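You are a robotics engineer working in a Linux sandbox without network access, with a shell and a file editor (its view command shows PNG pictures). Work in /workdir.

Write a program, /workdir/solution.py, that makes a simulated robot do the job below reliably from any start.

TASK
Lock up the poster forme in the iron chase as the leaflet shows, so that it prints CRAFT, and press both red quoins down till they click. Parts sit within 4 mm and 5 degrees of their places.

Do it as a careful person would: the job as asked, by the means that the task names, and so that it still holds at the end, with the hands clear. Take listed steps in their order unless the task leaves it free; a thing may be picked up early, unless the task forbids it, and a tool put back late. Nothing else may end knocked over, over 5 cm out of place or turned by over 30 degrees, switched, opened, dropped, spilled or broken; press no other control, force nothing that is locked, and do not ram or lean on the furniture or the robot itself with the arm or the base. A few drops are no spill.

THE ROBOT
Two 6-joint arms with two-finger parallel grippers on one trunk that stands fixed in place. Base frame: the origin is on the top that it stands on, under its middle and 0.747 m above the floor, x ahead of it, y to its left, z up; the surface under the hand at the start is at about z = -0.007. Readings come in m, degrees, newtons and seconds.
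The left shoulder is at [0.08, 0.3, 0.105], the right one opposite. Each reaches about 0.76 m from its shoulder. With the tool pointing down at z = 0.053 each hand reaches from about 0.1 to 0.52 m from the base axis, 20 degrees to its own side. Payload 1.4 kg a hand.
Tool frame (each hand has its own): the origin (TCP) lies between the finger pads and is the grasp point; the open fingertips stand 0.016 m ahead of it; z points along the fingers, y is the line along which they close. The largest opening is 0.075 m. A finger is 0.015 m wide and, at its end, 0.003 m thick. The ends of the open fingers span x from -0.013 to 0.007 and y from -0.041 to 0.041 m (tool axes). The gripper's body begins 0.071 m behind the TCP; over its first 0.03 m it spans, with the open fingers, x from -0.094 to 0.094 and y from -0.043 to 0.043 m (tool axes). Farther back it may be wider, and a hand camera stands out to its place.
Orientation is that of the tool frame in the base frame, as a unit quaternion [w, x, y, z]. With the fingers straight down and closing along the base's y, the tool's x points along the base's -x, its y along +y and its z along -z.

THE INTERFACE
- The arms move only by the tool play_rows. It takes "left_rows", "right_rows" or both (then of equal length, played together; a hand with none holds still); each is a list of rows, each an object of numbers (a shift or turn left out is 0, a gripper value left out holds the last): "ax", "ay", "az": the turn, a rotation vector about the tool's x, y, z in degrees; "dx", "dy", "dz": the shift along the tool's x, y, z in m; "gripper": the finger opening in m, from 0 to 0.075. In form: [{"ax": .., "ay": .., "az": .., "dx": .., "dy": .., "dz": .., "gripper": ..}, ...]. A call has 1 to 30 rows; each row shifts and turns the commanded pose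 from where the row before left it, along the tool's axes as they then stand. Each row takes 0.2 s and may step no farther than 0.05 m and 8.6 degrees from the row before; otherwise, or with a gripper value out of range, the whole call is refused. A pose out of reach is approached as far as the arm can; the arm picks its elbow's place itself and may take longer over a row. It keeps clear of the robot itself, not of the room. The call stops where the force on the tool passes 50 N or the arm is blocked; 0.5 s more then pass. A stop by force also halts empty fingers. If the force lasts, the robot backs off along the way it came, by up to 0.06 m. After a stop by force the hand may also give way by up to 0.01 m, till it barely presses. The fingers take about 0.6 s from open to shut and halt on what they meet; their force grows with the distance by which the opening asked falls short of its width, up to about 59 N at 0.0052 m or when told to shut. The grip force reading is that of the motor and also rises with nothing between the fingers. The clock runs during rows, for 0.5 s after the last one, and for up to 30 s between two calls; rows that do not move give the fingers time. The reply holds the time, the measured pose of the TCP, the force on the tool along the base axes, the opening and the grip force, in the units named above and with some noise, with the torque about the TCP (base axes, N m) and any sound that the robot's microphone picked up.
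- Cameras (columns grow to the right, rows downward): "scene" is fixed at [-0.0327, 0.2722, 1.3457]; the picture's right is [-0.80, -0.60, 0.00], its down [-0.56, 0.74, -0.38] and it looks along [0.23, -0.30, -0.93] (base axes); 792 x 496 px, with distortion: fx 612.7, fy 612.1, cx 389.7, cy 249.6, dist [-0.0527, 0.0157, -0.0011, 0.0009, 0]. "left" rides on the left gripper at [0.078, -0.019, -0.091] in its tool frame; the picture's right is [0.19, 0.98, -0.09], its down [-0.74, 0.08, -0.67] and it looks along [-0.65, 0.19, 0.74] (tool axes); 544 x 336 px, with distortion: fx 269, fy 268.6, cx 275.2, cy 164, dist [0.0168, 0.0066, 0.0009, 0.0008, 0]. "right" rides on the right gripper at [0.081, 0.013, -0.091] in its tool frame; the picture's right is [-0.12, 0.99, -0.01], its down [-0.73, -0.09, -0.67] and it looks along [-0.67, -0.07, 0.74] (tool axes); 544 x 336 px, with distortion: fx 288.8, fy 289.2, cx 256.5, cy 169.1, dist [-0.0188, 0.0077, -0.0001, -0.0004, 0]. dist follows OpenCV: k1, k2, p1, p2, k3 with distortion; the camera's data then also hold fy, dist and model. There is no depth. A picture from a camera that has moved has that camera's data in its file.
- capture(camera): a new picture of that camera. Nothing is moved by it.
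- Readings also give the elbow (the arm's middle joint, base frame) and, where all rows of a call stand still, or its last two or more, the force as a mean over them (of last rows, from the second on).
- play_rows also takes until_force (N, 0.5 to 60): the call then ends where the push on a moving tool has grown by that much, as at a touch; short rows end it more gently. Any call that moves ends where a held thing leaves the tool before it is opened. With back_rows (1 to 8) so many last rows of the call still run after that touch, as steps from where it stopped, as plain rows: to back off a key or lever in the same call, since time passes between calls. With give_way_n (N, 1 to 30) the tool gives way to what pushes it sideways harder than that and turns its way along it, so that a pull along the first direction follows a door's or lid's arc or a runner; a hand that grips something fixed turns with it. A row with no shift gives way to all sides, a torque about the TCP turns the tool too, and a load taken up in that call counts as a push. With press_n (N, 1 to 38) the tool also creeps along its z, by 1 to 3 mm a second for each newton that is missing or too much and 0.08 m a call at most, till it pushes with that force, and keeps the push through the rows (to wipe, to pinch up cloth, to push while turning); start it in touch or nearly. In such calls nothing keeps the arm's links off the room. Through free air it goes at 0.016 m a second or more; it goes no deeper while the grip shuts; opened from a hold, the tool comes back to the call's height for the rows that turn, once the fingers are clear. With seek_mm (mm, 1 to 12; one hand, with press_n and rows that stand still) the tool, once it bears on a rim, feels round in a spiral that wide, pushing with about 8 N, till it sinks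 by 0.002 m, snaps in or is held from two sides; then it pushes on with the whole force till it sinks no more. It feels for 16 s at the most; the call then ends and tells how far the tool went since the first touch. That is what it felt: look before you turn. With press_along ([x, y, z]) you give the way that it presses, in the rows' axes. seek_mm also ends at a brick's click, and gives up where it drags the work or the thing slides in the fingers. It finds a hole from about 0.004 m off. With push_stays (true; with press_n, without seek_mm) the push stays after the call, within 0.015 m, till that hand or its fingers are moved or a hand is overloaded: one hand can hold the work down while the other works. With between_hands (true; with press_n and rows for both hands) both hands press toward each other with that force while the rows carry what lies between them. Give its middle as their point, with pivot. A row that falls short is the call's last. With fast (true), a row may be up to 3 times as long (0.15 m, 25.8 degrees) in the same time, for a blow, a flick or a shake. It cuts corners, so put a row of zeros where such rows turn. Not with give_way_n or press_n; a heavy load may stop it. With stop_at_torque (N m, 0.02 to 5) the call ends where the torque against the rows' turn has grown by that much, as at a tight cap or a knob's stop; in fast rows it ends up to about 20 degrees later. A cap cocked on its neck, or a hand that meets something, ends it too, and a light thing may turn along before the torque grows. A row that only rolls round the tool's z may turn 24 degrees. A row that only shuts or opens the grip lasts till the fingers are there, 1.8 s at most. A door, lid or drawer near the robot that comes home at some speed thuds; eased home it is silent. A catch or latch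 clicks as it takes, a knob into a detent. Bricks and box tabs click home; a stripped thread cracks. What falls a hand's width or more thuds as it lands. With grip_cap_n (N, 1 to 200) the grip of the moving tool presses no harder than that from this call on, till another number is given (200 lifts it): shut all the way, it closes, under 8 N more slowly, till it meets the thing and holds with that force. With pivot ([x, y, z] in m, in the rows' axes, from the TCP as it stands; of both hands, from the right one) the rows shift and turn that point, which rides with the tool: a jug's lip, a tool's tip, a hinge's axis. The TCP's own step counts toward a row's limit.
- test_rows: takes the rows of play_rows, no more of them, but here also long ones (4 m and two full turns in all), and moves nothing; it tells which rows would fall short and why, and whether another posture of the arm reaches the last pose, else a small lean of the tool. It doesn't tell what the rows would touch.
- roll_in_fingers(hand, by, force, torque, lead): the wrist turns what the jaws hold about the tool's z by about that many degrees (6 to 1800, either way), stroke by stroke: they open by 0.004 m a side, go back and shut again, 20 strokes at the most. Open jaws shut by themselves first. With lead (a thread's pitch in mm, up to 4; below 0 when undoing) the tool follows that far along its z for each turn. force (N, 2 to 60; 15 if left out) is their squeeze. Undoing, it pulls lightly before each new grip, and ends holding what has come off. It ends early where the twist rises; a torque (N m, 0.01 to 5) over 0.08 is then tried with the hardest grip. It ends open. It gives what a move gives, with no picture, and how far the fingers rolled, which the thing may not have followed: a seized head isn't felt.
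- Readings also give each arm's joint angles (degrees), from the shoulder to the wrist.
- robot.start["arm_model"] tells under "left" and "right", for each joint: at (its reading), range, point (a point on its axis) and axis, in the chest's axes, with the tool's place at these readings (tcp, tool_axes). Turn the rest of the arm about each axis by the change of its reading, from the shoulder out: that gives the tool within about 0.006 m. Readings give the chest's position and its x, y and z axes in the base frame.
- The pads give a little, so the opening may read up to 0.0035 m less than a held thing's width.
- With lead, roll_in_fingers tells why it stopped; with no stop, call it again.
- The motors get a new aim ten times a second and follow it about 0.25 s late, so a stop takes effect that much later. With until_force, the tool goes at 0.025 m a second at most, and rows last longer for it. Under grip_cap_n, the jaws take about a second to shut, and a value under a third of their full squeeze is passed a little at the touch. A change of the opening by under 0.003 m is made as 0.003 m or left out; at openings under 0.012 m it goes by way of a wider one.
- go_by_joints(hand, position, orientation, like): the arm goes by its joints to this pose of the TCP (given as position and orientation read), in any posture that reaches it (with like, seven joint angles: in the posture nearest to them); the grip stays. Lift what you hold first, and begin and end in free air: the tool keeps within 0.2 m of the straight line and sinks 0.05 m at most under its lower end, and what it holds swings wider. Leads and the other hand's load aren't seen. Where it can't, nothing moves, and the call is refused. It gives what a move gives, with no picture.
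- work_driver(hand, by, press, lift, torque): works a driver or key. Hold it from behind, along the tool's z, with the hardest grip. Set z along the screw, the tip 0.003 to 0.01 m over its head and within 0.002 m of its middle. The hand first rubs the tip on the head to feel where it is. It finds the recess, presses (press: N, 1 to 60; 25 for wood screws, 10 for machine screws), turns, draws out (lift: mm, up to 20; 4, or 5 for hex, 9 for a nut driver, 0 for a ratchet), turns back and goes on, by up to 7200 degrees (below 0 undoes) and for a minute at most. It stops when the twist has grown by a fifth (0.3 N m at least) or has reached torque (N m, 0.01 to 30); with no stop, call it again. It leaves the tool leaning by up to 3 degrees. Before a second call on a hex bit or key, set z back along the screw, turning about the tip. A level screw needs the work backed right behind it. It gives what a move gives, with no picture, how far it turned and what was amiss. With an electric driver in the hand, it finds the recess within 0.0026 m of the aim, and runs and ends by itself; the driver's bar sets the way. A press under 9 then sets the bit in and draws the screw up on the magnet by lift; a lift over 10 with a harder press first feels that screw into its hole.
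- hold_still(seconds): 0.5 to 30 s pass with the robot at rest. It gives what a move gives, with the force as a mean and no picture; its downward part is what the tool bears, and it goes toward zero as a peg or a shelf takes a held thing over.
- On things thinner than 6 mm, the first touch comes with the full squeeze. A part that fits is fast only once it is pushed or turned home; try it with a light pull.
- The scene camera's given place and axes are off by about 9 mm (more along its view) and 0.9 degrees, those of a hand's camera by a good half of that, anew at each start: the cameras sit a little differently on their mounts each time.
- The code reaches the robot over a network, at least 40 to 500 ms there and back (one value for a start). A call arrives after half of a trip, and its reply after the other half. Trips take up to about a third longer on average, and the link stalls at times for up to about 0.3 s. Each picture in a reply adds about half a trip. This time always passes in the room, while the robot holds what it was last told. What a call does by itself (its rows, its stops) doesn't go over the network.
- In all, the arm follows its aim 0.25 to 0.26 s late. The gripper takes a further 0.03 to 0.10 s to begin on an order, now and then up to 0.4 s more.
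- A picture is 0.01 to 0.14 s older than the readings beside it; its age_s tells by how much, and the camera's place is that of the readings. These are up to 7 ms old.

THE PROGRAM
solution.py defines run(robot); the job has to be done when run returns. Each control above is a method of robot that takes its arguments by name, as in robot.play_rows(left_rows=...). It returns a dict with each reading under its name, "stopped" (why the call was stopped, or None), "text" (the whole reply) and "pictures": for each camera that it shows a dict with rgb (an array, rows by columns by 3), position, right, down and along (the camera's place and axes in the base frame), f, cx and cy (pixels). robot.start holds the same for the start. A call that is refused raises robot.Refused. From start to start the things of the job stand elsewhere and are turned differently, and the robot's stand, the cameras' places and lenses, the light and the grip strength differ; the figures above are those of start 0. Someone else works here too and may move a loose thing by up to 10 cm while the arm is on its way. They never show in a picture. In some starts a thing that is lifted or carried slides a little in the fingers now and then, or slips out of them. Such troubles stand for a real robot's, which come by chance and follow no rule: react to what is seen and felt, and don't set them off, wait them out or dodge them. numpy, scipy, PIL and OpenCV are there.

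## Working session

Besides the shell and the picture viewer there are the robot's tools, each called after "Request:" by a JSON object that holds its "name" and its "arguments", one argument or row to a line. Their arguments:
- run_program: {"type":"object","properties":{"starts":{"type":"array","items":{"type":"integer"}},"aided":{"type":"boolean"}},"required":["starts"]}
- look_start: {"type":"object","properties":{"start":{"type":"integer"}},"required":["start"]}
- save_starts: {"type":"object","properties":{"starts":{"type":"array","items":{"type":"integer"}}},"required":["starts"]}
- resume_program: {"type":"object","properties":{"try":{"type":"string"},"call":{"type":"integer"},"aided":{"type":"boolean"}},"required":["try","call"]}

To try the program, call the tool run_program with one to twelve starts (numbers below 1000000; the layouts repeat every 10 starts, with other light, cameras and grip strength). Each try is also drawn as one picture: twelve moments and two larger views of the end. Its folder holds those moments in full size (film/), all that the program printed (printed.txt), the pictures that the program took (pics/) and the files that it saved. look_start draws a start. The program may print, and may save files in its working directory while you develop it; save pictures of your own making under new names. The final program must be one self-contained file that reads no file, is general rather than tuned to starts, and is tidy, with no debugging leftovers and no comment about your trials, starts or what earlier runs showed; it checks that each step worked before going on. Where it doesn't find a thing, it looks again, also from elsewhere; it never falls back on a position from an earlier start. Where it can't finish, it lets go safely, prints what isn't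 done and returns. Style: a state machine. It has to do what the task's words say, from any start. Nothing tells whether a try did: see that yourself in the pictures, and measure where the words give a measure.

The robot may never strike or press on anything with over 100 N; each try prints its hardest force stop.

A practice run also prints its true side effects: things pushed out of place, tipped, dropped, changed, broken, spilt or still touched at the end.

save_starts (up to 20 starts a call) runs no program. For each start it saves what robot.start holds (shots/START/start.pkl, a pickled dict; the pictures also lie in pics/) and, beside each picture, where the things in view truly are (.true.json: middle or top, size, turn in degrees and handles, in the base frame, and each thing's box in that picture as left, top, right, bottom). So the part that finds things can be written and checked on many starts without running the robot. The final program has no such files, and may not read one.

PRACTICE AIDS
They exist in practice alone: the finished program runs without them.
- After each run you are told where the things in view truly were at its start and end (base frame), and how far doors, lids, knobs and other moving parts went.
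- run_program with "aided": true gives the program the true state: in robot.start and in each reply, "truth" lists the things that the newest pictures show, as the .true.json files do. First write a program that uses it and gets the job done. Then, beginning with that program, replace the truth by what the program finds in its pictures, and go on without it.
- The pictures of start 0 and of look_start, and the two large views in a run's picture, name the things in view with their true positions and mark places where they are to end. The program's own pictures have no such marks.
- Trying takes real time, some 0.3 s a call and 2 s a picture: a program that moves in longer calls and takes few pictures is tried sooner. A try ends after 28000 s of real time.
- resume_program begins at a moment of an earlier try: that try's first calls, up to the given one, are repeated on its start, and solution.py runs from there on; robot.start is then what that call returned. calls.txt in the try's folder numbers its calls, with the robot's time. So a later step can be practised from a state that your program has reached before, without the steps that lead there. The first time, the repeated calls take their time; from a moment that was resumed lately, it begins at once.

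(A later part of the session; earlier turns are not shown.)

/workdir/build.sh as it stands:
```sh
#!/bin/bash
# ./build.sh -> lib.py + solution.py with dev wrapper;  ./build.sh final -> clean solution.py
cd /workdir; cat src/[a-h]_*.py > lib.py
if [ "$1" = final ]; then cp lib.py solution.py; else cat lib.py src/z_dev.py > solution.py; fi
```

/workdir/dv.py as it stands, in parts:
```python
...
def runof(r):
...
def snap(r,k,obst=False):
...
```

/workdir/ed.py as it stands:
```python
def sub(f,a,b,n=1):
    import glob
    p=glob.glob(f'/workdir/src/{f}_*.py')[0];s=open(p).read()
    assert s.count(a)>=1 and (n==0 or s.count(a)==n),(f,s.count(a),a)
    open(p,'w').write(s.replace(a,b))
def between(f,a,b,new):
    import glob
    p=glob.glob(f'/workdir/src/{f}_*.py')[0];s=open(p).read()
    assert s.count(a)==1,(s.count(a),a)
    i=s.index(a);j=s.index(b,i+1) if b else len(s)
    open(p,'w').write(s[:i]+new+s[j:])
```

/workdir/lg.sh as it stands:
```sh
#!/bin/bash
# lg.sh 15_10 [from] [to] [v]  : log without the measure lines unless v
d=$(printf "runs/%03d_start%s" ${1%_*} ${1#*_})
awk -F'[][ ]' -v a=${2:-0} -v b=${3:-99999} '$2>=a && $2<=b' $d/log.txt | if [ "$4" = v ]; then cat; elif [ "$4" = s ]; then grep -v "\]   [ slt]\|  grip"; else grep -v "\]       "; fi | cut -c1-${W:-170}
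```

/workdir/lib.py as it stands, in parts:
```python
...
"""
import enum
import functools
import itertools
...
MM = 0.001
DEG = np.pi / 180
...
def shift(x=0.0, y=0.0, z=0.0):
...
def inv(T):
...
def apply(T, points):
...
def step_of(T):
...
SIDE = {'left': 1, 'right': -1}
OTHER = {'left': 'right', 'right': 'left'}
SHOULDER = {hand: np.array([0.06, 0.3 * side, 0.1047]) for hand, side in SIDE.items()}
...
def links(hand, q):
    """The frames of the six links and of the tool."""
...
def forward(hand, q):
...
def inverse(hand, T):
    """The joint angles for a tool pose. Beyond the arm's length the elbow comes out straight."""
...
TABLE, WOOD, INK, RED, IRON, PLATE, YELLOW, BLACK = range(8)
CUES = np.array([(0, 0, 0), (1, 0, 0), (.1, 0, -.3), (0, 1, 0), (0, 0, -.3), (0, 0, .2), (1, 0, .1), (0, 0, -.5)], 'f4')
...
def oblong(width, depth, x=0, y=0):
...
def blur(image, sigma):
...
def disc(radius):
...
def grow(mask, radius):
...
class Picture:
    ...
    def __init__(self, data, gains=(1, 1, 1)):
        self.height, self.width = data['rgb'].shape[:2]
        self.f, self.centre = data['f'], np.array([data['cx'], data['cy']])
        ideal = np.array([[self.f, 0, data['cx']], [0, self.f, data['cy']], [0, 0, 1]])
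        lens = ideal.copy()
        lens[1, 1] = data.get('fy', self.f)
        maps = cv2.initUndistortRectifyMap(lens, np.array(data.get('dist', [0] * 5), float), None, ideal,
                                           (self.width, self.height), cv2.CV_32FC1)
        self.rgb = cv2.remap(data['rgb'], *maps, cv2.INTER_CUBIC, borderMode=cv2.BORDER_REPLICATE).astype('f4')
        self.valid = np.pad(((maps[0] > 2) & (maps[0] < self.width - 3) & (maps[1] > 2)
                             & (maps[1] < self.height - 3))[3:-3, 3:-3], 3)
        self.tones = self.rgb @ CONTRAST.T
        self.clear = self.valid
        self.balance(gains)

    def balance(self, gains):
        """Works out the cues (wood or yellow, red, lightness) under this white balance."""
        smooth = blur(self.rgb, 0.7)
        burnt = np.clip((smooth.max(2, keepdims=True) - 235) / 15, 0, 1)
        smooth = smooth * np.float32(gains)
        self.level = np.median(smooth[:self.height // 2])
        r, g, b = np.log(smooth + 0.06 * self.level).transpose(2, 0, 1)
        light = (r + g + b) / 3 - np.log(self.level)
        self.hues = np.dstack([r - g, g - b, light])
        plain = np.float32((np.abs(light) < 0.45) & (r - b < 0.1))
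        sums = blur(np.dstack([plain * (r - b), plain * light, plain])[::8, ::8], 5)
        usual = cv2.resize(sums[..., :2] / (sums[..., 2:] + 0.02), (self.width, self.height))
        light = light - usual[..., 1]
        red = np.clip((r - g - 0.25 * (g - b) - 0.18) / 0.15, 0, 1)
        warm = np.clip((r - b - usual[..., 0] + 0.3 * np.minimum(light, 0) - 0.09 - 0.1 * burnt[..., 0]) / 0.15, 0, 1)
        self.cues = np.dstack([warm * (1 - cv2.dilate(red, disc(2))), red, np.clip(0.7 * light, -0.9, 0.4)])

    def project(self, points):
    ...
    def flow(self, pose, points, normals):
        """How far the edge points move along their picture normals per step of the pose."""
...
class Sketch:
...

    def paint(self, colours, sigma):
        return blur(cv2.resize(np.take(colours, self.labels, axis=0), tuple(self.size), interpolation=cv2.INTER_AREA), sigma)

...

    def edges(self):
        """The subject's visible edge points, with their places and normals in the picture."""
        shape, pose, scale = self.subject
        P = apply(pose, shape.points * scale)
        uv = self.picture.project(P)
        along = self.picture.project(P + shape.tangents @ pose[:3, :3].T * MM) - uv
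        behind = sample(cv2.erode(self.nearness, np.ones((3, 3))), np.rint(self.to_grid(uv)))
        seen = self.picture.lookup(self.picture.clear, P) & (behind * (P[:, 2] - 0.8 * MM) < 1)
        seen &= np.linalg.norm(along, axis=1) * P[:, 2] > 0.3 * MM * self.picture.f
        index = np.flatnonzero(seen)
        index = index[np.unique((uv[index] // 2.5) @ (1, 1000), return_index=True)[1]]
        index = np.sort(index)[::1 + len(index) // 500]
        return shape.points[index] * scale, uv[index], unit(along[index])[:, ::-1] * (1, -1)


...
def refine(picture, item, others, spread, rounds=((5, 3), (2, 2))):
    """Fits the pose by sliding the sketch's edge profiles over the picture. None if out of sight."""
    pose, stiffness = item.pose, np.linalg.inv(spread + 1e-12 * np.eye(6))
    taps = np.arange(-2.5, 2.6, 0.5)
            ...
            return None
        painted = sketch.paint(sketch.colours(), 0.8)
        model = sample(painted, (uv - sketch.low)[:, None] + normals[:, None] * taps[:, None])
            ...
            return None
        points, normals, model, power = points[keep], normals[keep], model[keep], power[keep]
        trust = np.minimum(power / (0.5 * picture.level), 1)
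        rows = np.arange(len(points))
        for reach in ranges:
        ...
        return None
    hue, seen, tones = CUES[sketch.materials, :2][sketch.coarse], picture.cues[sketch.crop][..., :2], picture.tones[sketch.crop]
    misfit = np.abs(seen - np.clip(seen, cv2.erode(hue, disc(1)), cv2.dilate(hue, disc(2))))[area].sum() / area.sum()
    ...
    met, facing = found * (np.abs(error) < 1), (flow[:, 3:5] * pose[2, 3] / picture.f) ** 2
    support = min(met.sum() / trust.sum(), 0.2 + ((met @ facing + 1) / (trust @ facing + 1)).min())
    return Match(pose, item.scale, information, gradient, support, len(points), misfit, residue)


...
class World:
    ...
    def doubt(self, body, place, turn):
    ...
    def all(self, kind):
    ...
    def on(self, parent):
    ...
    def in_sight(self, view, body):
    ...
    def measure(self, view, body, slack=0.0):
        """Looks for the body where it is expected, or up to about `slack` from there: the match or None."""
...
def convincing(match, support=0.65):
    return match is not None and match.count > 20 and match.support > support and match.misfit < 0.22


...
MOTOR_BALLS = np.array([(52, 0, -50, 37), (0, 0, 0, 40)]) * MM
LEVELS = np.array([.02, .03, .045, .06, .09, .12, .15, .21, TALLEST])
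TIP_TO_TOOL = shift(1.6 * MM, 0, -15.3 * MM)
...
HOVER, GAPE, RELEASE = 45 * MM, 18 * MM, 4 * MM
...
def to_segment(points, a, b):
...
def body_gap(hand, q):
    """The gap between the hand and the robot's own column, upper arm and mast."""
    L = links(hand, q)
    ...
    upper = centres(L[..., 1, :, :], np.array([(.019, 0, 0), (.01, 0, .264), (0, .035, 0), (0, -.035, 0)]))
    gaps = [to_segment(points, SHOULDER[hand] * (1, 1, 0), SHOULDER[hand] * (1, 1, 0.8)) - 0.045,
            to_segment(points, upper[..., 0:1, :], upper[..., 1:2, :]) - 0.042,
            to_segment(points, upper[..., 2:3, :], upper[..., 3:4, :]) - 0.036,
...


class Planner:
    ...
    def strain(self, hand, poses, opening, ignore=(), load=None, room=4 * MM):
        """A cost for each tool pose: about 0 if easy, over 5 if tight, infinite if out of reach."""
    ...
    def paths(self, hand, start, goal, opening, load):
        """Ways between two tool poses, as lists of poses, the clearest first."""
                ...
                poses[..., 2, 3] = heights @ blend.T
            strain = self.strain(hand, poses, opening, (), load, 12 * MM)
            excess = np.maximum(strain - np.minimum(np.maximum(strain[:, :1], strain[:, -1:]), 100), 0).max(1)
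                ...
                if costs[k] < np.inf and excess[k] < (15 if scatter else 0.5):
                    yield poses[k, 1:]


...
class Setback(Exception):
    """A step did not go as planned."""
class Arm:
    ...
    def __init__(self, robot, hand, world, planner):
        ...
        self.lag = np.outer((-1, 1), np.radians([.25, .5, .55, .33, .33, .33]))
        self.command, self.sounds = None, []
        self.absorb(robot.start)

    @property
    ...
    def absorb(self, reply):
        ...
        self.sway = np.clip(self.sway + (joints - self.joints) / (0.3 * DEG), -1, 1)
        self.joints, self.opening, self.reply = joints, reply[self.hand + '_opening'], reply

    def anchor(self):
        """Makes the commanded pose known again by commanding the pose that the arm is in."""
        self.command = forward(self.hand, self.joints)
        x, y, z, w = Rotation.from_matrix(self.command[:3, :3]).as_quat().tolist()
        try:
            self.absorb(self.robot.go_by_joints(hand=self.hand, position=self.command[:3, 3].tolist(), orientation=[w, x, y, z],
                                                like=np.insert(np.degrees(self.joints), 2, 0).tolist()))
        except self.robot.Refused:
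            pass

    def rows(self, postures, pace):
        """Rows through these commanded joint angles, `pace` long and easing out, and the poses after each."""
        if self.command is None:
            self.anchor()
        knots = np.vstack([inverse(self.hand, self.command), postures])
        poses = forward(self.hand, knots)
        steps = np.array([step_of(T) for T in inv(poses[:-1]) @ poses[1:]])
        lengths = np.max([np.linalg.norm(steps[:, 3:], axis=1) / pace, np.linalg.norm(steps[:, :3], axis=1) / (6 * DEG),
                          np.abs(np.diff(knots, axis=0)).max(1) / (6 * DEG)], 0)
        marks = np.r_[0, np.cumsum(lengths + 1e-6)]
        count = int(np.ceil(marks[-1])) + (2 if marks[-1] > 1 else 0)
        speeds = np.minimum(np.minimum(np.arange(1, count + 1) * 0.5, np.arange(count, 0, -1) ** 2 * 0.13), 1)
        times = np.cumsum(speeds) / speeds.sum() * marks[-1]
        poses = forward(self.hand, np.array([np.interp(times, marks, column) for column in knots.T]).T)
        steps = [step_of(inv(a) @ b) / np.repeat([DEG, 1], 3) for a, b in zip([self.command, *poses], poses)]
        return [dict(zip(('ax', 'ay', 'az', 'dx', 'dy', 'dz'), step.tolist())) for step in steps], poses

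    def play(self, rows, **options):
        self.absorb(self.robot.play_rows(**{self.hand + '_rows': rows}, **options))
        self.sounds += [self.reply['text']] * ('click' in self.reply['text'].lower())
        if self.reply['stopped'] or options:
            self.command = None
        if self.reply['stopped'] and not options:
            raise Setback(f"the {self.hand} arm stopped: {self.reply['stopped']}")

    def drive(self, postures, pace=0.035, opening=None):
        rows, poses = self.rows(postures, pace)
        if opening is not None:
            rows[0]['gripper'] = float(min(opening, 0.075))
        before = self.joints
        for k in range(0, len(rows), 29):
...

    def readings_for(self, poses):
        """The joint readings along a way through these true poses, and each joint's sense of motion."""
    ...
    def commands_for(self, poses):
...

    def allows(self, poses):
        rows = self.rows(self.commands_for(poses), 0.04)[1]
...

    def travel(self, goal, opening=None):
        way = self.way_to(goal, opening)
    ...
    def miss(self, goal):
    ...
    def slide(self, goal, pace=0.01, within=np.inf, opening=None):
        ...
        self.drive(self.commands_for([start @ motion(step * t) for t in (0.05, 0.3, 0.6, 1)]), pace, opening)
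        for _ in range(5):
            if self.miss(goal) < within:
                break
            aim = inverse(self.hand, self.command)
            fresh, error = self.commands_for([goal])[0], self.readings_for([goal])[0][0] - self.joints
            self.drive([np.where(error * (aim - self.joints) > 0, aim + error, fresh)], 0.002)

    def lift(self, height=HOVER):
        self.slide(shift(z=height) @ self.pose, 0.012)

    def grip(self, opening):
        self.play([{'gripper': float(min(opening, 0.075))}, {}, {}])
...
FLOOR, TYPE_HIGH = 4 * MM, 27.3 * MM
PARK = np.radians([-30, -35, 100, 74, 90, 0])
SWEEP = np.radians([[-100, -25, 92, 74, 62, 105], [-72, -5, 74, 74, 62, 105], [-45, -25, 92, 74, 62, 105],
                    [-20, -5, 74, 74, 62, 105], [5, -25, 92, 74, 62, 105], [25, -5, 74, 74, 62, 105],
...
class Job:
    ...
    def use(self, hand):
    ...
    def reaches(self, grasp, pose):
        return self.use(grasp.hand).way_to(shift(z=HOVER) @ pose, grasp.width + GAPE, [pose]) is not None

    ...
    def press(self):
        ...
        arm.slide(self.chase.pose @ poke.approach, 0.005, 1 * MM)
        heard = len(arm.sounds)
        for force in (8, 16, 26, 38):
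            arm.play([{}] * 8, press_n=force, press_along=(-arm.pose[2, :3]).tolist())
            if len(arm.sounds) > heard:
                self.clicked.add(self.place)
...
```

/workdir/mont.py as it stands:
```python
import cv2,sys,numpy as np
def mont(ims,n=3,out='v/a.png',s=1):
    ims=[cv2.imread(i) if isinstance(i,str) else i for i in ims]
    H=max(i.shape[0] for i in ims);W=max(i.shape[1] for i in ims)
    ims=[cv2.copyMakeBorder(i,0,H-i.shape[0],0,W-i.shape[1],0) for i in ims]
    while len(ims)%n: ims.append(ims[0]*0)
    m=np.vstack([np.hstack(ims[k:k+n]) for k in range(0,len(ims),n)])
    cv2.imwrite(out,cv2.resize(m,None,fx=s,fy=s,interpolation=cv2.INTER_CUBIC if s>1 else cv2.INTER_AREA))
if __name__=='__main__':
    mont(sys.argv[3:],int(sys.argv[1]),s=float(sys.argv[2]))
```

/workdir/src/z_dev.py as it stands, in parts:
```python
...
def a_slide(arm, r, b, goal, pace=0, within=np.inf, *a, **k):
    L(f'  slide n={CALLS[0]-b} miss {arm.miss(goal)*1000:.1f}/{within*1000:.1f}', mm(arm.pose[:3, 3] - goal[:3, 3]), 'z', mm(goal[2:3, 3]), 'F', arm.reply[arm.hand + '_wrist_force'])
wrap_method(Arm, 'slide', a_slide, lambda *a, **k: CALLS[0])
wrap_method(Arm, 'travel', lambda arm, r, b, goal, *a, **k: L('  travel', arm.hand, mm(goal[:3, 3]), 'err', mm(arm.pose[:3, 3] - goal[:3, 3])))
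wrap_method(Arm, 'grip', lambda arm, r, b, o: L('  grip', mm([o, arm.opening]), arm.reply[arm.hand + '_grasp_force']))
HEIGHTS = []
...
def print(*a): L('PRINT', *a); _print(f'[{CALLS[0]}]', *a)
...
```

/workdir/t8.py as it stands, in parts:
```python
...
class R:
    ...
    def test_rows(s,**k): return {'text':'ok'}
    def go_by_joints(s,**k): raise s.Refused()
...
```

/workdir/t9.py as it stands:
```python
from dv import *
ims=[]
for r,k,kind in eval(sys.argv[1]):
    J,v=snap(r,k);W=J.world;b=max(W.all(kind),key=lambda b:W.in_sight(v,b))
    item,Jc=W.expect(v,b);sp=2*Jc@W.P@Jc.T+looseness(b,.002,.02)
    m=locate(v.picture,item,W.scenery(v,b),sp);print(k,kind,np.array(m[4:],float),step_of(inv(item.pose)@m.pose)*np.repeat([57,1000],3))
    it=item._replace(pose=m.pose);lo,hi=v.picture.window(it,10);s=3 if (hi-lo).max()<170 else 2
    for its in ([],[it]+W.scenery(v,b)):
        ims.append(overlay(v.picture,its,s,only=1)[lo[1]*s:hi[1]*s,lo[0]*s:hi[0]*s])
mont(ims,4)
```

View /workdir/runs/015_start13/film.png

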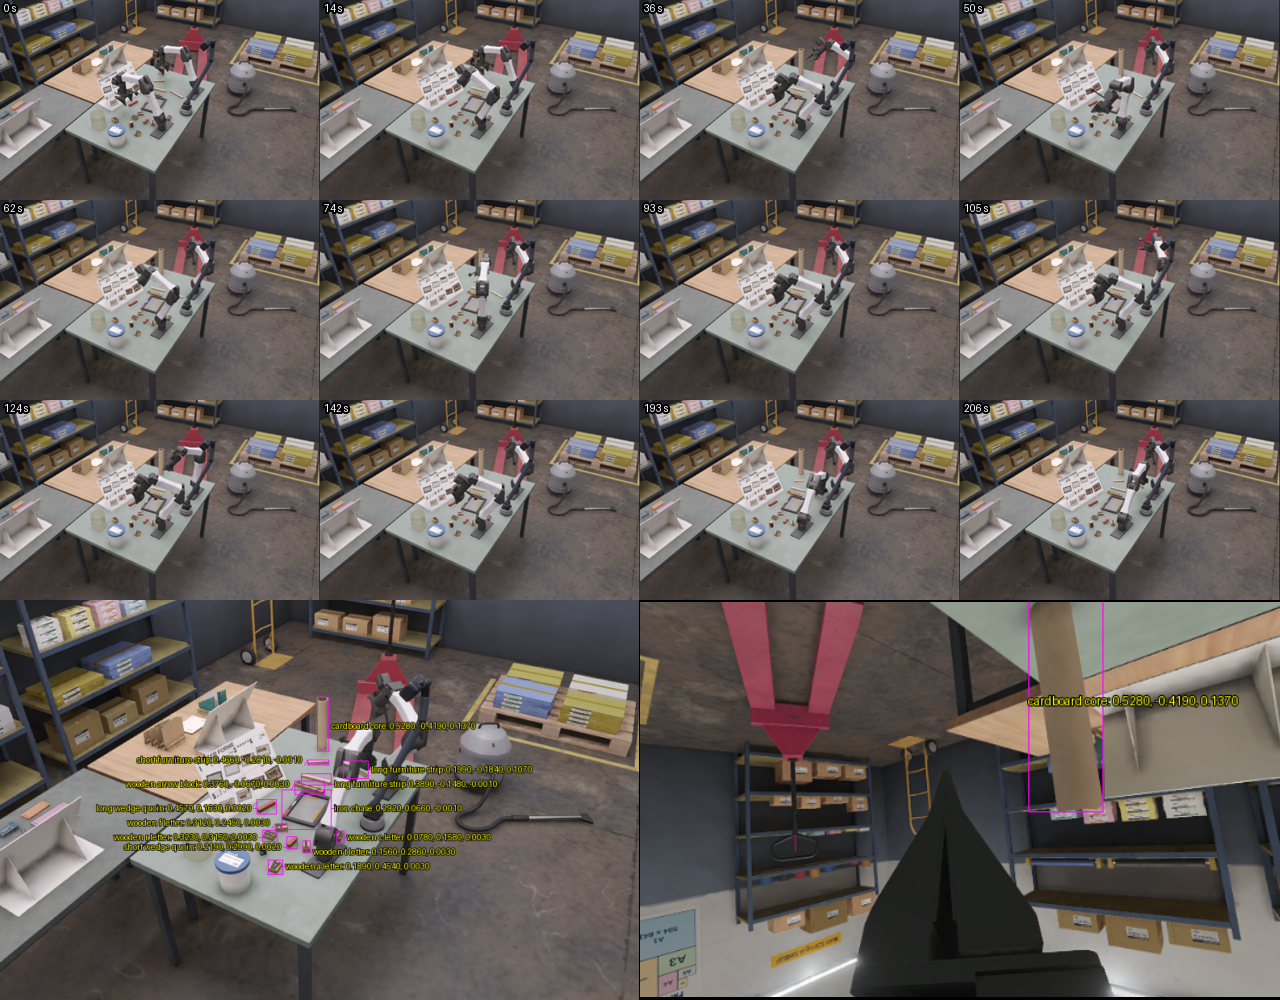

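```bash
cd /workdir && export OMP_NUM_THREADS=1 OPENBLAS_NUM_THREADS=1; grep "^\[85 " runs/015_start10/log.txt | tail -1 | grep -o "long strip" | wc -l; python3 - <<'E'
from ed import *
sub('c','''        red = np.clip((r - g - 0.25 * (g - b) - 0.18) / 0.15, 0, 1)''','''        red = np.clip((r - g - 0.45 * np.maximum(g - b, 0) - 0.18) / 0.15, 0, 1)''')
sub('c','''        self.cues = np.dstack([warm''','''        self.tinted = np.maximum(warm, red)
        self.cues = np.dstack([warm''')
sub('c','''        self.valid = np.pad(((maps[0] > 2) & (maps[0] < self.width - 3) & (maps[1] > 2)
                             & (maps[1] < self.height - 3))[3:-3, 3:-3], 3)''','''        self.valid = np.pad(((maps[0] > 5) & (maps[0] < self.width - 6) & (maps[1] > 5)
                             & (maps[1] < self.height - 6))[6:-6, 6:-6], 6)''')
between('c','    hue, seen, tones = ','    support = min','''    tinted, seen = CUES[sketch.materials, :2].sum(1)[sketch.coarse], picture.tinted[sketch.crop]
    misfit = np.abs(seen - np.clip(seen, cv2.erode(tinted, disc(1)), cv2.dilate(tinted, disc(2))))[area].mean()
    tones = picture.tones[sketch.crop]
    residue = np.sqrt(((tones - painted)[area] ** 2).mean() / (tones[area].var(0).mean() + 1))
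    size = picture.f / apply(pose, points)[:, 2]
    met, facing = found * (np.abs(error) < np.maximum(1, 0.7 * MM * size)), (flow[:, 3:5] / size[:, None]) ** 2
''')
sub('d','match.misfit < 0.22','match.misfit < 0.25')
# planner
sub('g','PARK = np.radians([-30, -35, 100, 74, 90, 0])\n','')
sub('e','LEVELS = ','PARK = np.radians([-30, -35, 100, 74, 90, 0])\nLEVELS = ')
sub('e',"the robot's own column, upper arm and mast","its own column and upper arm, the mast and the parked arm")
sub('e','''    gaps = [to_segment(points, SHOULDER[hand] * (1, 1, 0), SHOULDER[hand] * (1, 1, 0.8)) - 0.045,
''','''    parked = np.vstack([SHOULDER[OTHER[hand]] * (1, 1, 0), links(OTHER[hand], PARK)[[1, 2, 3, 6], :3, 3]])
    gaps = [*(to_segment(points, a, b) - 0.085 for a, b in zip(parked, parked[1:])),
            to_segment(points, SHOULDER[hand] * (1, 1, 0), SHOULDER[hand] * (1, 1, 0.8)) - 0.045,
''')
between('e','            strain = self.strain(hand, poses, opening, (), load','                    yield poses','''            strain = np.minimum(self.strain(hand, poses, opening, (), load, 12 * MM), 200)
            remote = np.abs((blend @ knots)[:, :, None] - ends).max(-1) / (8 * DEG)
            excess = (strain - (np.clip(2 - remote, 0, 1) * strain[:, None, [0, -1]]).max(-1)).max(1)
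            for k in np.argsort(excess + strain.mean(1) + size[:, 0, 0])[:6]:
                if excess[k] < (15 if scatter else 1):
''')
# arm
between('f','    def anchor(self)','    def readings_for','''    def anchor(self):
        """Commands the pose that the arm is in, which ends any push and makes the command known again."""
        self.command = forward(self.hand, self.joints)
        x, y, z, w = Rotation.from_matrix(self.command[:3, :3]).as_quat().tolist()
        with contextlib.suppress(self.robot.Refused):
            self.absorb(self.robot.go_by_joints(hand=self.hand, position=self.command[:3, 3].tolist(), orientation=[w, x, y, z],
                                                like=np.insert(np.degrees(self.joints), 2, 0).tolist()))

    def timed(self, postures, pace):
        """The commanded pose after each row on a way through these joint angles, easing in and out."""
        knots = np.vstack([inverse(self.hand, self.command), postures])
        poses = forward(self.hand, knots)
        steps = np.array([step_of(T) for T in inv(poses[:-1]) @ poses[1:]])
        lengths = np.max([np.linalg.norm(steps[:, 3:], axis=1) / pace, np.linalg.norm(steps[:, :3], axis=1) / (6 * DEG),
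                          np.abs(np.diff(knots, axis=0)).max(1) / (6 * DEG)], 0)
        marks = np.r_[0, np.cumsum(lengths + 1e-6)]
        count = int(np.ceil(marks[-1])) + (2 if marks[-1] > 1 else 0)
        speeds = np.minimum(np.minimum(np.arange(1, count + 1) * 0.5, np.arange(count, 0, -1) ** 2 * 0.13), 1)
        times = np.cumsum(speeds) / speeds.sum() * marks[-1]
        return forward(self.hand, np.array([np.interp(times, marks, column) for column in knots.T]).T)

    def rows(self, poses):
        steps = [step_of(inv(a) @ b) / np.repeat([DEG, 1], 3) for a, b in zip([self.command, *poses], poses)]
        return [dict(zip(('ax', 'ay', 'az', 'dx', 'dy', 'dz'), step.tolist())) for step in steps]

    def play(self, rows, **options):
        reply = self.robot.play_rows(**{self.hand + '_rows': rows}, **options)
        self.absorb(reply)
        self.clicks += 'click' in reply['text'].lower()
        if reply['stopped'] or options:
            self.anchor()
        if reply['stopped'] and not options:
            raise Setback(f"the {self.hand} arm stopped: {reply['stopped']}")

    def drive(self, postures, pace=0.035, opening=None):
        before, poses = self.joints, self.timed(postures, pace)
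        for k in range(0, len(poses), 29):
            rows = self.rows(poses[k:k + 29])
            if opening is not None:
                rows[0]['gripper'] = float(min(opening, 0.075))
            self.play(rows + [{}])
            self.command = poses[:k + 29][-1]
        trail = postures[-1] - self.joints
        if np.abs(trail).max() > 2 * DEG:
            self.anchor()
        elif np.linalg.norm(self.force) < 3:
            sure = (np.abs(self.joints - before) > 0.15 * DEG) & (np.abs(self.sway) > 0.5)
            side = (self.sway > 0).astype(int)[sure]
            self.lag[side, sure] += 0.25 * np.clip(trail[sure] - self.lag[side, sure], -0.4 * DEG, 0.4 * DEG)

''')
between('f','    def allows(self','    def travel','''    def allows(self, way, then):
        poses = self.timed(self.commands_for(way), 0.04)
        poses = [*poses[np.unique(np.linspace(0, len(poses) - 1, 30 - len(then)).round().astype(int))],
                 *forward(self.hand, self.commands_for(then))]
        return 'short' not in self.robot.test_rows(**{self.hand + '_rows': self.rows(poses)})['text']

    def way_to(self, goal, opening, then=()):
        """A clear way to the goal, from which the arm can go on through `then`; None if there is none."""
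        ways = self.planner.paths(self.hand, self.pose, goal, max(opening or 0, self.opening), self.load)
        return next((way for way in itertools.islice(ways, 3 if then else 7) if self.allows(way, [goal, *then])), None)

''')
between('f','        for _ in range(5):','    def lift','''        for _ in range(5):
            if self.miss(goal) < within or np.linalg.norm(self.force) > 5:
                break
            aim = inverse(self.hand, self.command)
            fresh, error = self.commands_for([goal])[0], self.readings_for([goal])[0][0] - self.joints
            self.drive([np.where(error * (aim - self.joints) > 0, aim + error, fresh)], 0.002)
        if self.miss(goal) > within + 4 * MM:
            self.anchor()
            raise Setback(f'the {self.hand} hand is held up')

''')
sub('f','''        self.command, self.sounds = None, []
        self.absorb(robot.start)
''','''        self.clicks = 0
        self.absorb(robot.start)
        self.anchor()
''')
sub('f',"self.joints, self.opening, self.reply = joints, reply[self.hand + '_opening'], reply","self.joints, self.opening, self.force = joints, reply[self.hand + '_opening'], reply[self.hand + '_wrist_force']")
sub('a','import enum\n','import contextlib\nimport enum\n')
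sub('g','heard = len(arm.sounds)','heard = arm.clicks');sub('g','len(arm.sounds) > heard','arm.clicks > heard')
sub('g','''        return self.use(grasp.hand).way_to(shift(z=HOVER) @ pose, grasp.width + GAPE, [pose]) is not None''','''        around = [shift(x * MM, y * MM, -2 * MM) @ pose for x, y in oblong(7, 7)]
        return self.use(grasp.hand).way_to(shift(z=HOVER) @ pose, grasp.width + GAPE, around) is not None''')
sub('z',"arm.reply[arm.hand + '_wrist_force']","arm.force");sub('z',", arm.reply[arm.hand + '_grasp_force']","")
E
./build.sh; python3 t8.py 23
```

```text
1
== 23
d strip:r w16 c0.6 t16 0s | Traceback (most recent call last):
  File "/workdir/t8.py", line 15, in <module>
    try: s=J.plan_fetch()
           ~~~~~~~~~~~~^^
  File "/workdir/lib.py", line 1522, in plan_fetch
    if self.reaches(self.grasp, self.world.place_of(self.part) @ self.grasp.approach) and self.reaches(self.grasp, end):
       ~~~~~~~~~~~~^^^^^^^^^^^^^^^^^^^^^^^^^^^^^^^^^^^^^^^^^^^^^^^^^^^^^^^^^^^^^^^^^^
  File "/workdir/lib.py", line 1418, in reaches
    return self.use(grasp.hand).way_to(shift(z=HOVER) @ pose, grasp.width + GAPE, around) is not None
           ~~~~~~~~^^^^^^^^^^^^
  File "/workdir/lib.py", line 1412, in use
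    self.park()
    ~~~~~~~~~^^
  File "/workdir/lib.py", line 1407, in park
    self.arm.travel(self.world.tool(self.arm.hand, PARK, 0))
    ~~~~~~~~~~~~~~~^^^^^^^^^^^^^^^^^^^^^^^^^^^^^^^^^^^^^^^^^
  File "/workdir/lib.py", line 1301, in travel
    self.drive(self.commands_for(way), 0.025 if self.load else 0.035, opening)
    ~~~~~~~~~~^^^^^^^^^^^^^^^^^^^^^^^^^^^^^^^^^^^^^^^^^^^^^^^^^^^^^^^^^^^^^^^^
  File "/workdir/lib.py", line 1265, in drive
    self.play(rows + [{}])
    ~~~~~~~~~^^^^^^^^^^^^^
  File "/workdir/lib.py", line 1251, in play
    reply = self.robot.play_rows(**{self.hand + '_rows': rows}, **options)
            ^^^^^^^^^^^^^^^^^^^^
AttributeError: 'R' object has no attribute 'play_rows'
```

Request:
{"name": "run_program", "arguments": {
  "starts": [10,13],
  "aided": true
}}

```text
start 10: the program ran to its end; ended at 361 s after 179 calls; force stops 0; side effects: none; picture: runs/016_start10/film.png
truly, at the start (base frame, m): iron chase middle [0.3, -0.091, 0.001], turned -86.0 degrees; wooden t letter middle [0.451, 0.082, 0.005], turned 70.0 degrees; wooden f letter middle [0.058, 0.151, 0.005], turned 25.0 degrees; wooden r letter middle [0.424, -0.132, 0.005], turned -162.0 degrees; wooden c letter middle [0.31, 0.162, 0.005], turned 84.0 degrees; wooden arrow block middle [0.269, -0.256, 0.005], turned -7.0 degrees; long furniture strip middle [0.289, -0.348, 0.001], turned 4.0 degrees; short furniture strip middle [0.426, -0.423, 0.001], turned -120.0 degrees; long wedge quoin middle [0.153, -0.009, 0.004], turned 70.0 degrees; short wedge quoin middle [0.153, 0.115, 0.004], turned -31.0 degrees; wooden k letter middle [0.387, 0.303, 0.005], turned -68.0 degrees; wooden e letter middle [0.36, 0.231, 0.006], turned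 -111.0 degrees; cardboard core middle [0.327, -0.574, 0.126], turned 11.0 degrees; tub middle [0.644, -0.452, 0.057], turned -110.0 degrees; poster forme leaflet middle [0.622, -0.086, 0.126], turned -92.0 degrees; chemical bottle middle [0.457, -0.616, 0.1], turned -164.0 degrees
truly, at the end (base frame, m): iron chase middle [0.3, -0.091, 0.001], turned -86.0 degrees; wooden t letter middle [0.451, 0.082, 0.005], turned 70.0 degrees; wooden f letter middle [0.058, 0.151, 0.005], turned 25.0 degrees; wooden a letter middle [0.255, 0.108, 0.005], turned -56.0 degrees; wooden r letter middle [0.424, -0.132, 0.005], turned -162.0 degrees; wooden c letter middle [0.31, 0.162, 0.005], turned 84.0 degrees; wooden arrow block middle [0.269, -0.256, 0.005], turned -7.0 degrees; long furniture strip middle [0.136, -0.465, 0.001], turned -53.0 degrees; long furniture strip middle [0.289, -0.348, 0.001], turned 4.0 degrees; short furniture strip middle [0.426, -0.423, 0.001], turned -120.0 degrees; long wedge quoin middle [0.153, -0.009, 0.004], turned 70.0 degrees; short wedge quoin middle [0.153, 0.115, 0.004], turned -31.0 degrees; cardboard core middle [0.327, -0.574, 0.126], turned 11.0 degrees; wooden k letter middle [0.387, 0.303, 0.005], turned -68.0 degrees; wooden e letter middle [0.36, 0.231, 0.006], turned -111.0 degrees; chemical bottle middle [0.457, -0.616, 0.1], turned -164.0 degrees
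[79] PICK: the long strip is not where it was
[92] PICK: the long strip is not where it was
[93] SEARCH: neither hand reaches there
[152] PICK: the long strip is not where it was
[165] PICK: the long strip is not where it was
[177] PICK: the long strip is not where it was
calls 179 looks 65 t 361 cpu 63 scale 0.958 clicked 0

start 13: the program ran to its end; ended at 779 s after 431 calls; force stops 0; side effects: none; picture: runs/016_start13/film.png
truly, at the start (base frame, m): iron chase middle [0.292, 0.066, -0.001], turned -81.0 degrees; wooden t letter middle [0.156, 0.286, 0.003], turned 36.0 degrees; wooden f letter middle [0.312, 0.245, 0.003], turned -47.0 degrees; wooden a letter middle [0.189, 0.454, 0.003], turned 9.0 degrees; wooden r letter middle [0.323, 0.315, 0.003], turned -85.0 degrees; wooden c letter middle [0.078, 0.158, 0.003], turned -165.0 degrees; wooden arrow block middle [0.376, -0.067, 0.003], turned 5.0 degrees; long furniture strip middle [0.389, -0.148, -0.001], turned 8.0 degrees; long furniture strip middle [0.198, -0.177, -0.001], turned -13.0 degrees; short furniture strip middle [0.466, -0.281, -0.001], turned 35.0 degrees; long wedge quoin middle [0.457, 0.163, 0.002], turned -103.0 degrees; short wedge quoin middle [0.219, 0.299, 0.002], turned 0.0 degrees; cardboard core middle [0.528, -0.419, 0.137], turned -123.0 degrees; wooden k letter middle [0.44, 0.431, 0.003], turned -108.0 degrees; wooden e letter middle [0.285, 0.411, 0.018], turned -122.0 degrees; poster forme leaflet middle [0.618, 0.136, 0.124], turned -96.0 degrees
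truly, at the end (base frame, m): iron chase middle [0.293, 0.069, -0.001], turned -81.0 degrees; wooden t letter middle [0.303, 0.153, 0.006], turned -81.0 degrees; wooden f letter middle [0.307, 0.126, 0.006], turned -81.0 degrees; wooden a letter middle [0.312, 0.095, 0.006], turned -81.0 degrees; wooden r letter middle [0.318, 0.061, 0.006], turned -81.0 degrees; wooden c letter middle [0.322, 0.03, 0.006], turned -81.0 degrees; wooden arrow block middle [0.277, 0.084, 0.006], turned -81.0 degrees; long furniture strip middle [0.389, -0.148, -0.001], turned 8.0 degrees; long furniture strip middle [0.345, 0.096, 0.003], turned 99.0 degrees; long wedge quoin middle [0.457, 0.163, 0.002], turned -103.0 degrees; short wedge quoin middle [0.221, 0.302, 0.002], turned 1.0 degrees; wooden e letter middle [0.285, 0.411, 0.018], turned -122.0 degrees; tub middle [0.271, 0.601, 0.056], turned -173.0 degrees; wooden k letter middle [0.44, 0.431, 0.003], turned -108.0 degrees; cardboard core middle [0.528, -0.419, 0.137], turned -123.0 degrees; developer tank middle [0.513, 0.551, 0.057], turned -150.0 degrees
[309] SNUG: the chase is not where it was
calls 431 looks 110 t 779 cpu 94 scale 0.948 clicked 0
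```

```bash
cd /workdir && export OMP_NUM_THREADS=1 OPENBLAS_NUM_THREADS=1; W=120 ./lg.sh 16_13 70 500 s;  grep -B3 "not where" runs/016_start1*/log.txt | grep look | cut -c1-80; grep "=> scale" runs/016_start13/log.txt | cut -c1-600; python3 t9.py "[('16_10',30,'long strip'),('16_10',33,'long strip')]"
```

```text
[72 141s]   => scale 0.9479 [('chase', '(290.4 71.7)'), ('short quoin', '(213.2 301.9)'), ('F', '(306.8 250.1)'), ('A', 
[74 141s] PICK head strip cpu 35
[74 141s]   grasp right w 16.1 cost 0.6 tilt 16 at (201.4 -173.0 0.0) 
[84 188s] SET head strip cpu 35
[104 219s]   => head strip (0.7 -8.2 -0.1)<-0.0> true (0.2 -8.3) 0 z3 t0
[104 219s] SNUG head strip cpu 36
[117 239s]   => head strip (0.5 0.2 -0.2)<-0.1> true (-0.5 -0.1) 0 z3 t0
[121 250s] PICK letter T cpu 40
[121 250s]   grasp left w 27.8 cost 10.0 tilt 34 at (151.6 288.2 0.1) 
[132 270s] SET letter T cpu 40
[146 294s]   => letter T (9.4 -0.2 -0.1)<0.4> true (9.6 0.2) 1 z3 t0
[146 294s] SNUG letter T cpu 41
[158 317s]   => letter T (0.1 0.2 -0.0)<-0.1> true (0.3 -0.4) 0 z3 t0
[160 317s] PICK letter F cpu 42
[160 317s]   grasp left w 48.1 cost 0.0 tilt 0 at (307.4 248.2 0.0) 
[168 332s] SET letter F cpu 42
[183 356s]   => letter F (0.8 -7.3 -0.0)<0.0> true (0.5 -7.7) 0 z3 t0
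[183 356s] SNUG letter F cpu 43
[193 370s]   => letter F (1.1 0.4 0.1)<0.1> true (0.7 0.3) 0 z3 t0
[195 370s] PICK letter A cpu 44
[195 370s]   grasp left w 48.1 cost 0.4 tilt 8 at (182.7 456.9 -0.0) 
[207 394s] SET letter A cpu 45
[228 431s]   => letter A (1.0 -8.6 -0.1)<-0.2> true (-0.6 -9.4) 0 z3 t0
[228 431s] SNUG letter A cpu 47
[242 454s]   => letter A (0.9 0.2 -0.2)<-0.0> true (0.8 -0.5) 0 z3 t0
[244 454s] PICK letter R cpu 48
[244 454s]   grasp left w 48.1 cost 0.0 tilt 0 at (312.0 316.8 0.1) 
[252 468s] SET letter R cpu 48
[265 488s]   => letter R (0.6 -7.4 0.0)<0.4> true (-0.3 -7.9) 0 z3 t0
[265 488s] SNUG letter R cpu 49
[280 512s]   => letter R (0.8 0.2 0.0)<1.2> true (1.0 0.1) 0 z3 t0
[282 512s] PICK letter C cpu 50
[282 512s]   grasp left w 29.3 cost 5.1 tilt 16 at (69.9 158.3 0.1) 
[291 527s] SET letter C cpu 50
[305 549s]   => letter C (8.6 -1.0 -0.0)<0.5> true (8.1 -1.0) 0 z3 t0
[305 549s] SNUG letter C cpu 51
[309 552s] PRINT SNUG: the chase is not where it was
[309 552s] RECOVER letter C cpu 52
[310 555s] SEARCH letter C cpu 52
[314 560s]   => scale 0.9476 [('chase', '(286.7 73.0)'), ('short quoin', '(209.4 300.6)'), ('K', '(431.3 441.3)'), ('arr
[314 560s] SNUG letter C cpu 52
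[327 583s]   => letter C (0.0 -0.9 -0.1)<0.2> true (0.1 -0.7) 0 z3 t0
[329 583s] PICK arrow cpu 52
[329 583s]   grasp left w 24.1 cost 0.7 tilt 16 at (372.0 -62.3 0.0) 
[343 610s] SET arrow cpu 53
[368 655s]   => arrow (0.4 -8.5 -0.1)<0.2> true (0.4 -8.7) 0 z3 t0
[368 655s] SNUG arrow cpu 54
[379 672s]   => arrow (1.1 0.2 -0.1)<-0.1> true (0.8 0.4) 0 z3 t0
[379 672s] SEARCH foot strip cpu 55
[379 672s]   => scale 0.9479 [('chase', '(286.8 70.8)'), ('short quoin', '(209.4 298.9)'), ('K', '(431.3 441.3)'), ('sho
[379 672s] SURVEY foot strip cpu 55
[431 779s]   => scale 0.9481 [('chase', '(281.1 66.5)'), ('short quoin', '(207.2 298.3)'), ('K', '(431.3 441.3)'), ('sho
[431 779s] SEARCH foot strip cpu 94
[431 779s]   => scale 0.9481 [('chase', '(281.1 66.5)'), ('short quoin', '(207.2 298.3)'), ('K', '(431.3 441.3)'), ('sho
[431 779s] LEAVE foot strip cpu 94
[431 779s] END head strip (-0.1 0.0 -0.2)<-0.0> true (-0.4 1.1) 0 z3 t0; letter T (-0.1 0.4 0.0)<-0.1> true (-0.4 0.7) 0
runs/016_start10/log.txt-[79 164s]   look #31 right (290.3 -364.7 42.8) <-9.8 8.
runs/016_start10/log.txt-[92 185s]   look #34 right (137.2 -478.0 41.9) <-60.0 -
runs/016_start10/log.txt-[152 313s]   look #58 right (288.9 -369.3 42.0) <-9.3 8
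runs/016_start10/log.txt-[165 336s]   look #61 right (289.3 -371.4 40.8) <-9.7 8
runs/016_start10/log.txt-[177 357s]   look #64 right (288.2 -372.1 42.4) <-9.6 8
runs/016_start13/log.txt-[309 552s]   look #76 left (317.5 0.7 54.3) <49.3 39.3 
[72 141s]   => scale 0.9479 [('chase', '(290.4 71.7)'), ('short quoin', '(213.2 301.9)'), ('F', '(306.8 250.1)'), ('A', '(180.7 455.2)'), ('C', '(75.1 159.2)'), ('long strip', '(201.4 -173.0)'), ('R', '(316.6 319.2)'), ('K', '(431.3 441.3)'), ('arrow', '(377.0 -59.4)'), ('short strip', '(368.1 -144.3)'), ('long quoin', '(452.4 171.3)'), ('T', '(150.4 287.9)'), ('short strip', '(471.6 -271.5)')]
[314 560s]   => scale 0.9476 [('chase', '(286.7 73.0)'), ('short quoin', '(209.4 300.6)'), ('K', '(431.3 441.3)'), ('arrow', '(372.5 -62.1)'), ('short strip', '(362.9 -147.2)'), ('long quoin', '(449.1 169.1)'), ('short strip', '(466.4 -275.3)')]
[379 672s]   => scale 0.9479 [('chase', '(286.8 70.8)'), ('short quoin', '(209.4 298.9)'), ('K', '(431.3 441.3)'), ('short strip', '(362.8 -149.0)'), ('long quoin', '(449.1 167.3)'), ('short strip', '(466.3 -277.2)')]
[431 779s]   => scale 0.9481 [('chase', '(281.1 66.5)'), ('short quoin', '(207.2 298.3)'), ('K', '(431.3 441.3)'), ('short strip', '(355.0 -153.1)'), ('long quoin', '(442.9 162.0)'), ('short strip', '(457.8 -281.6)')]
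[431 779s]   => scale 0.9481 [('chase', '(281.1 66.5)'), ('short quoin', '(207.2 298.3)'), ('K', '(431.3 441.3)'), ('short strip', '(355.0 -153.1)'), ('long quoin', '(442.9 162.0)'), ('short strip', '(457.8 -281.6)')]
30 long strip [  1.    180.      0.      0.621] [-0.456 -0.874  0.058  2.916 -0.926 -1.782]
33 long strip [  1.    185.      0.      0.537] [ 0.362 -0.166  0.316 -0.387  0.701 -1.122]
```

View /workdir/v/a.png

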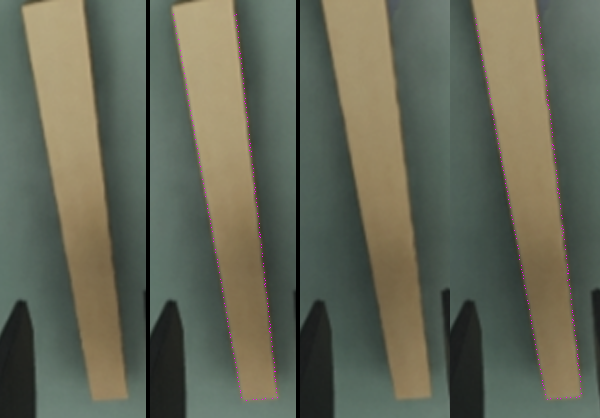

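```bash
cd /workdir && export OMP_NUM_THREADS=1 OPENBLAS_NUM_THREADS=1; cat >> dv.py <<'E'
def spy_locals(fn,name,*a,**k):
    got=[]
    def prof(fr,ev,arg):
        if ev=='return' and fr.f_code.co_name==name: got.append(dict(fr.f_locals,ret=arg))
    sys.setprofile(prof)
    try: r=fn(*a,**k)
    finally: sys.setprofile(None)
    return r,got
def draw_refine(g,size=420):
    p=g['picture'];sk=g['sketch'];lo=sk.low;s=max(1,min(5,int(size/sk.size.max())))
    im=cv2.resize(np.clip(p.rgb[sk.crop][...,::-1]*110/p.level,0,255).astype('u1'),None,fx=s,fy=s,interpolation=cv2.INTER_CUBIC)
    if 'met' in g:
        for u,m,f,t in zip(p.project(apply(g['pose'],g['points'])),g['met'],g['found'],g['trust']):
            x,y=np.rint((u-lo+.5)*s-.5).astype(int);k=1+(t>.5)+(m==0);im[y:y+k,x:x+k]=(0,255,0) if m else (0,255,255) if f else (0,0,255)
    return im
E
cat > t9.py <<'E'
from dv import *
ims=[]
for r,k,kind in eval(sys.argv[1]):
    J,v=snap(r,k);W=J.world;b=max(W.all(kind),key=lambda b:W.in_sight(v,b))
    if b.parent is None: W.doubt(b,.0015,.0015/b.shape.size.max())
    elif b.parent not in SIDE: W.measure(v,b.parent,.012)
    m,got=spy_locals(W.measure,'refine',v,b,.012)
    print(k,kind,m is not None,[np.array(g['ret'][4:],float) for g in got if g['ret']])
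    ims.append(draw_refine(got[-1],int(sys.argv[2]) if len(sys.argv)>2 else 520))
mont(ims,4)
E
python3 t9.py "[('16_10',31,'long strip'),('16_10',34,'long strip'),('16_10',58,'long strip'),('16_13',76,'chase')]"; grep "NONE" runs/016_start13/log.txt | grep "sight 0.[5-9]\|sight 1" | awk '{printf "%s", $0}' | tr -s ' '
```

```text
31 long strip False [array([  0.441, 197.   ,   0.   ,   0.881]), array([  0.471, 196.   ,   0.   ,   0.879])]
34 long strip False [array([  0.451, 211.   ,   0.002,   0.872]), array([  0.546, 221.   ,   0.   ,   0.866])]
58 long strip False [array([  0.471, 210.   ,   0.   ,   0.843]), array([  0.502, 217.   ,   0.   ,   0.84 ])]
76 chase False [array([  0.636, 486.   ,   0.016,   0.613]), array([  0.626, 486.   ,   0.016,   0.613])]
[104 219s] F NONE sight 0.52[151 303s] long strip in NONE sight 0.86[158 317s] short quoin NONE sight 0.79[221 420s] arrow NONE sight 0.54[249 461s] short quoin NONE sight 1.00[309 552s] chase NONE sight 0.57[332 587s] short strip NONE sight 0.68[335 593s] short strip NONE sight 0.75
```

View /workdir/v/a.png

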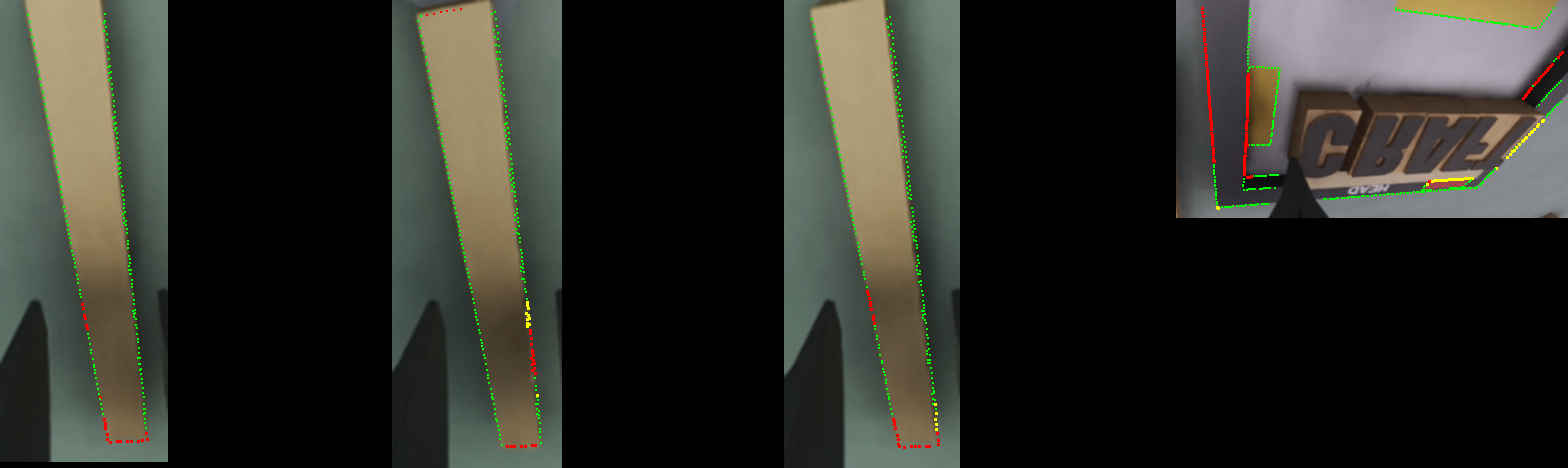

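```bash
cd /workdir && export OMP_NUM_THREADS=1 OPENBLAS_NUM_THREADS=1; cp -r src /tmp/src_a; python3 - <<'E'
from ed import *
between('c','    def paint(self','    def edges(self','''    def paint(self, colours, sigma, shading=1):
        fine = np.take(colours, self.labels, axis=0) * shading
        return blur(cv2.resize(fine, tuple(self.size), interpolation=cv2.INTER_AREA), sigma)

    def imitation(self):
        """The sketch in the tones and the shadows that each label has in the real picture."""
        tones, near = self.picture.tones[self.crop], grow(self.own, 7) & self.picture.clear[self.crop]
        pure = (cv2.dilate(self.coarse, disc(1)) == cv2.erode(self.coarse, disc(1))) & near
        colours = np.tile(np.median(tones[::4, ::4], axis=(0, 1)), (len(self.materials), 1))
        present = np.unique(self.coarse[near])
        for label in present:
            area = (self.coarse == label) & near
            colours[label] = np.median(tones[area & pure if (area & pure).sum() > 5 else area], axis=0)
        ratio = np.log((tones[..., 0].clip(0) + 3) / (colours[self.coarse, 0].clip(0) + 3))

        def local_mean(area, sigma, default):
            cells = cv2.resize(np.dstack([ratio * area, area]), tuple(self.size // 3 + 1), interpolation=cv2.INTER_AREA)
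            total, weight = np.moveaxis(blur(cells, sigma), -1, 0)
            return (total + 0.02 * default) / (weight + 0.02)

        shading = np.tile(local_mean(pure, 4, 0), (len(colours), 1, 1))
        for label in present:
            shading[label] = local_mean(pure & (self.coarse == label), 3, shading[label])
        own = self.subject.shape.materials
        if INK in own:
            wood = colours[1 + self.subject.shape.tint[1]]
            colours[1 + own.index(INK)] = np.minimum(colours[1 + own.index(INK)], wood * (0.8, 0.8, 0.6))
        rows, columns = (np.arange(n) // (3 * self.fine) for n in self.labels.shape)
        return self.paint(colours, 0.8, np.exp(shading)[self.labels, rows[:, None], columns, None])

''')
sub('c','sketch.paint(sketch.colours(), 0.8)','sketch.imitation()')
sub('c','''        points, normals, model, power = points[keep], normals[keep], model[keep], power[keep]
        trust = np.minimum(power / (0.5 * picture.level), 1)
''','''        points, normals, model, power = points[keep], normals[keep], model[keep], power[keep]
        trust = np.minimum((power + np.sqrt((model[..., 1:] ** 2).sum((1, 2)))) / (0.5 * picture.level), 1)
''')
E
./build.sh;python3 t9.py "[('16_10',31,'long strip'),('16_10',34,'long strip'),('16_10',58,'long strip'),('16_13',76,'chase')]"
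cat > t10.py <<'E'
# replay the measures of recorded looks: list the weak ones
from dv import *
for r in sys.argv[1:]:
    S=[];t=time.time();bad=[]
    for k in range(30,len(runof(r)['snaps'])):
        J,v=snap(r,k);W=J.world
        if not J.arm: continue
        subj=J.part if J.part in W.things and J.part.parent is None else J.chase
        W.doubt(subj,.0015,.0015/subj.shape.size.max())
        for b in [x for x in (J.arm.load,subj) if x]+(W.on(J.chase) if subj is J.chase else []):
            s=W.in_sight(v,b)
            if s<.35: continue
            m,got=spy_locals(W.measure,'refine',v,b,.012 if b in(subj,J.arm.load) else .006)
            if m: S.append(m[4:])
            if not m or m.support<.75: g=got[-1]['ret'];bad.append(f"{k} {b.kind}{'' if m else ' NONE'} s{s:.1f} "+(f'{g.support:.2f}/{g.misfit:.2f}' if g else '-'))
    S=np.array(S,float);print(r,len(S),f'{time.time()-t:.0f}s','sup',np.percentile(S[:,0],[2,10,50]),'mis',np.percentile(S[:,2],[50,90,98]),'res',np.percentile(S[:,3],[50,90,98]),bad)
E
python3 t10.py 16_13 & python3 t10.py 15_10; wait
```

```text
31 long strip True [array([  1.   , 197.   ,   0.   ,   0.155])]
34 long strip True [array([  0.958, 215.   ,   0.   ,   0.156])]
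58 long strip True [array([  1.   , 212.   ,   0.   ,   0.149])]
76 chase True [array([  0.842, 489.   ,   0.016,   0.221])]
15_10 70 5s sup [0.893 0.93  0.982] mis [0.025 0.093 0.124] res [0.22  0.258 0.304] []
16_13 228 14s sup [0.835 0.882 0.977] mis [0.057 0.119 0.169] res [0.208 0.302 0.36 ] ['44 long strip NONE s0.9 0.92/0.28', '74 long strip s0.8 0.74/0.11']
```

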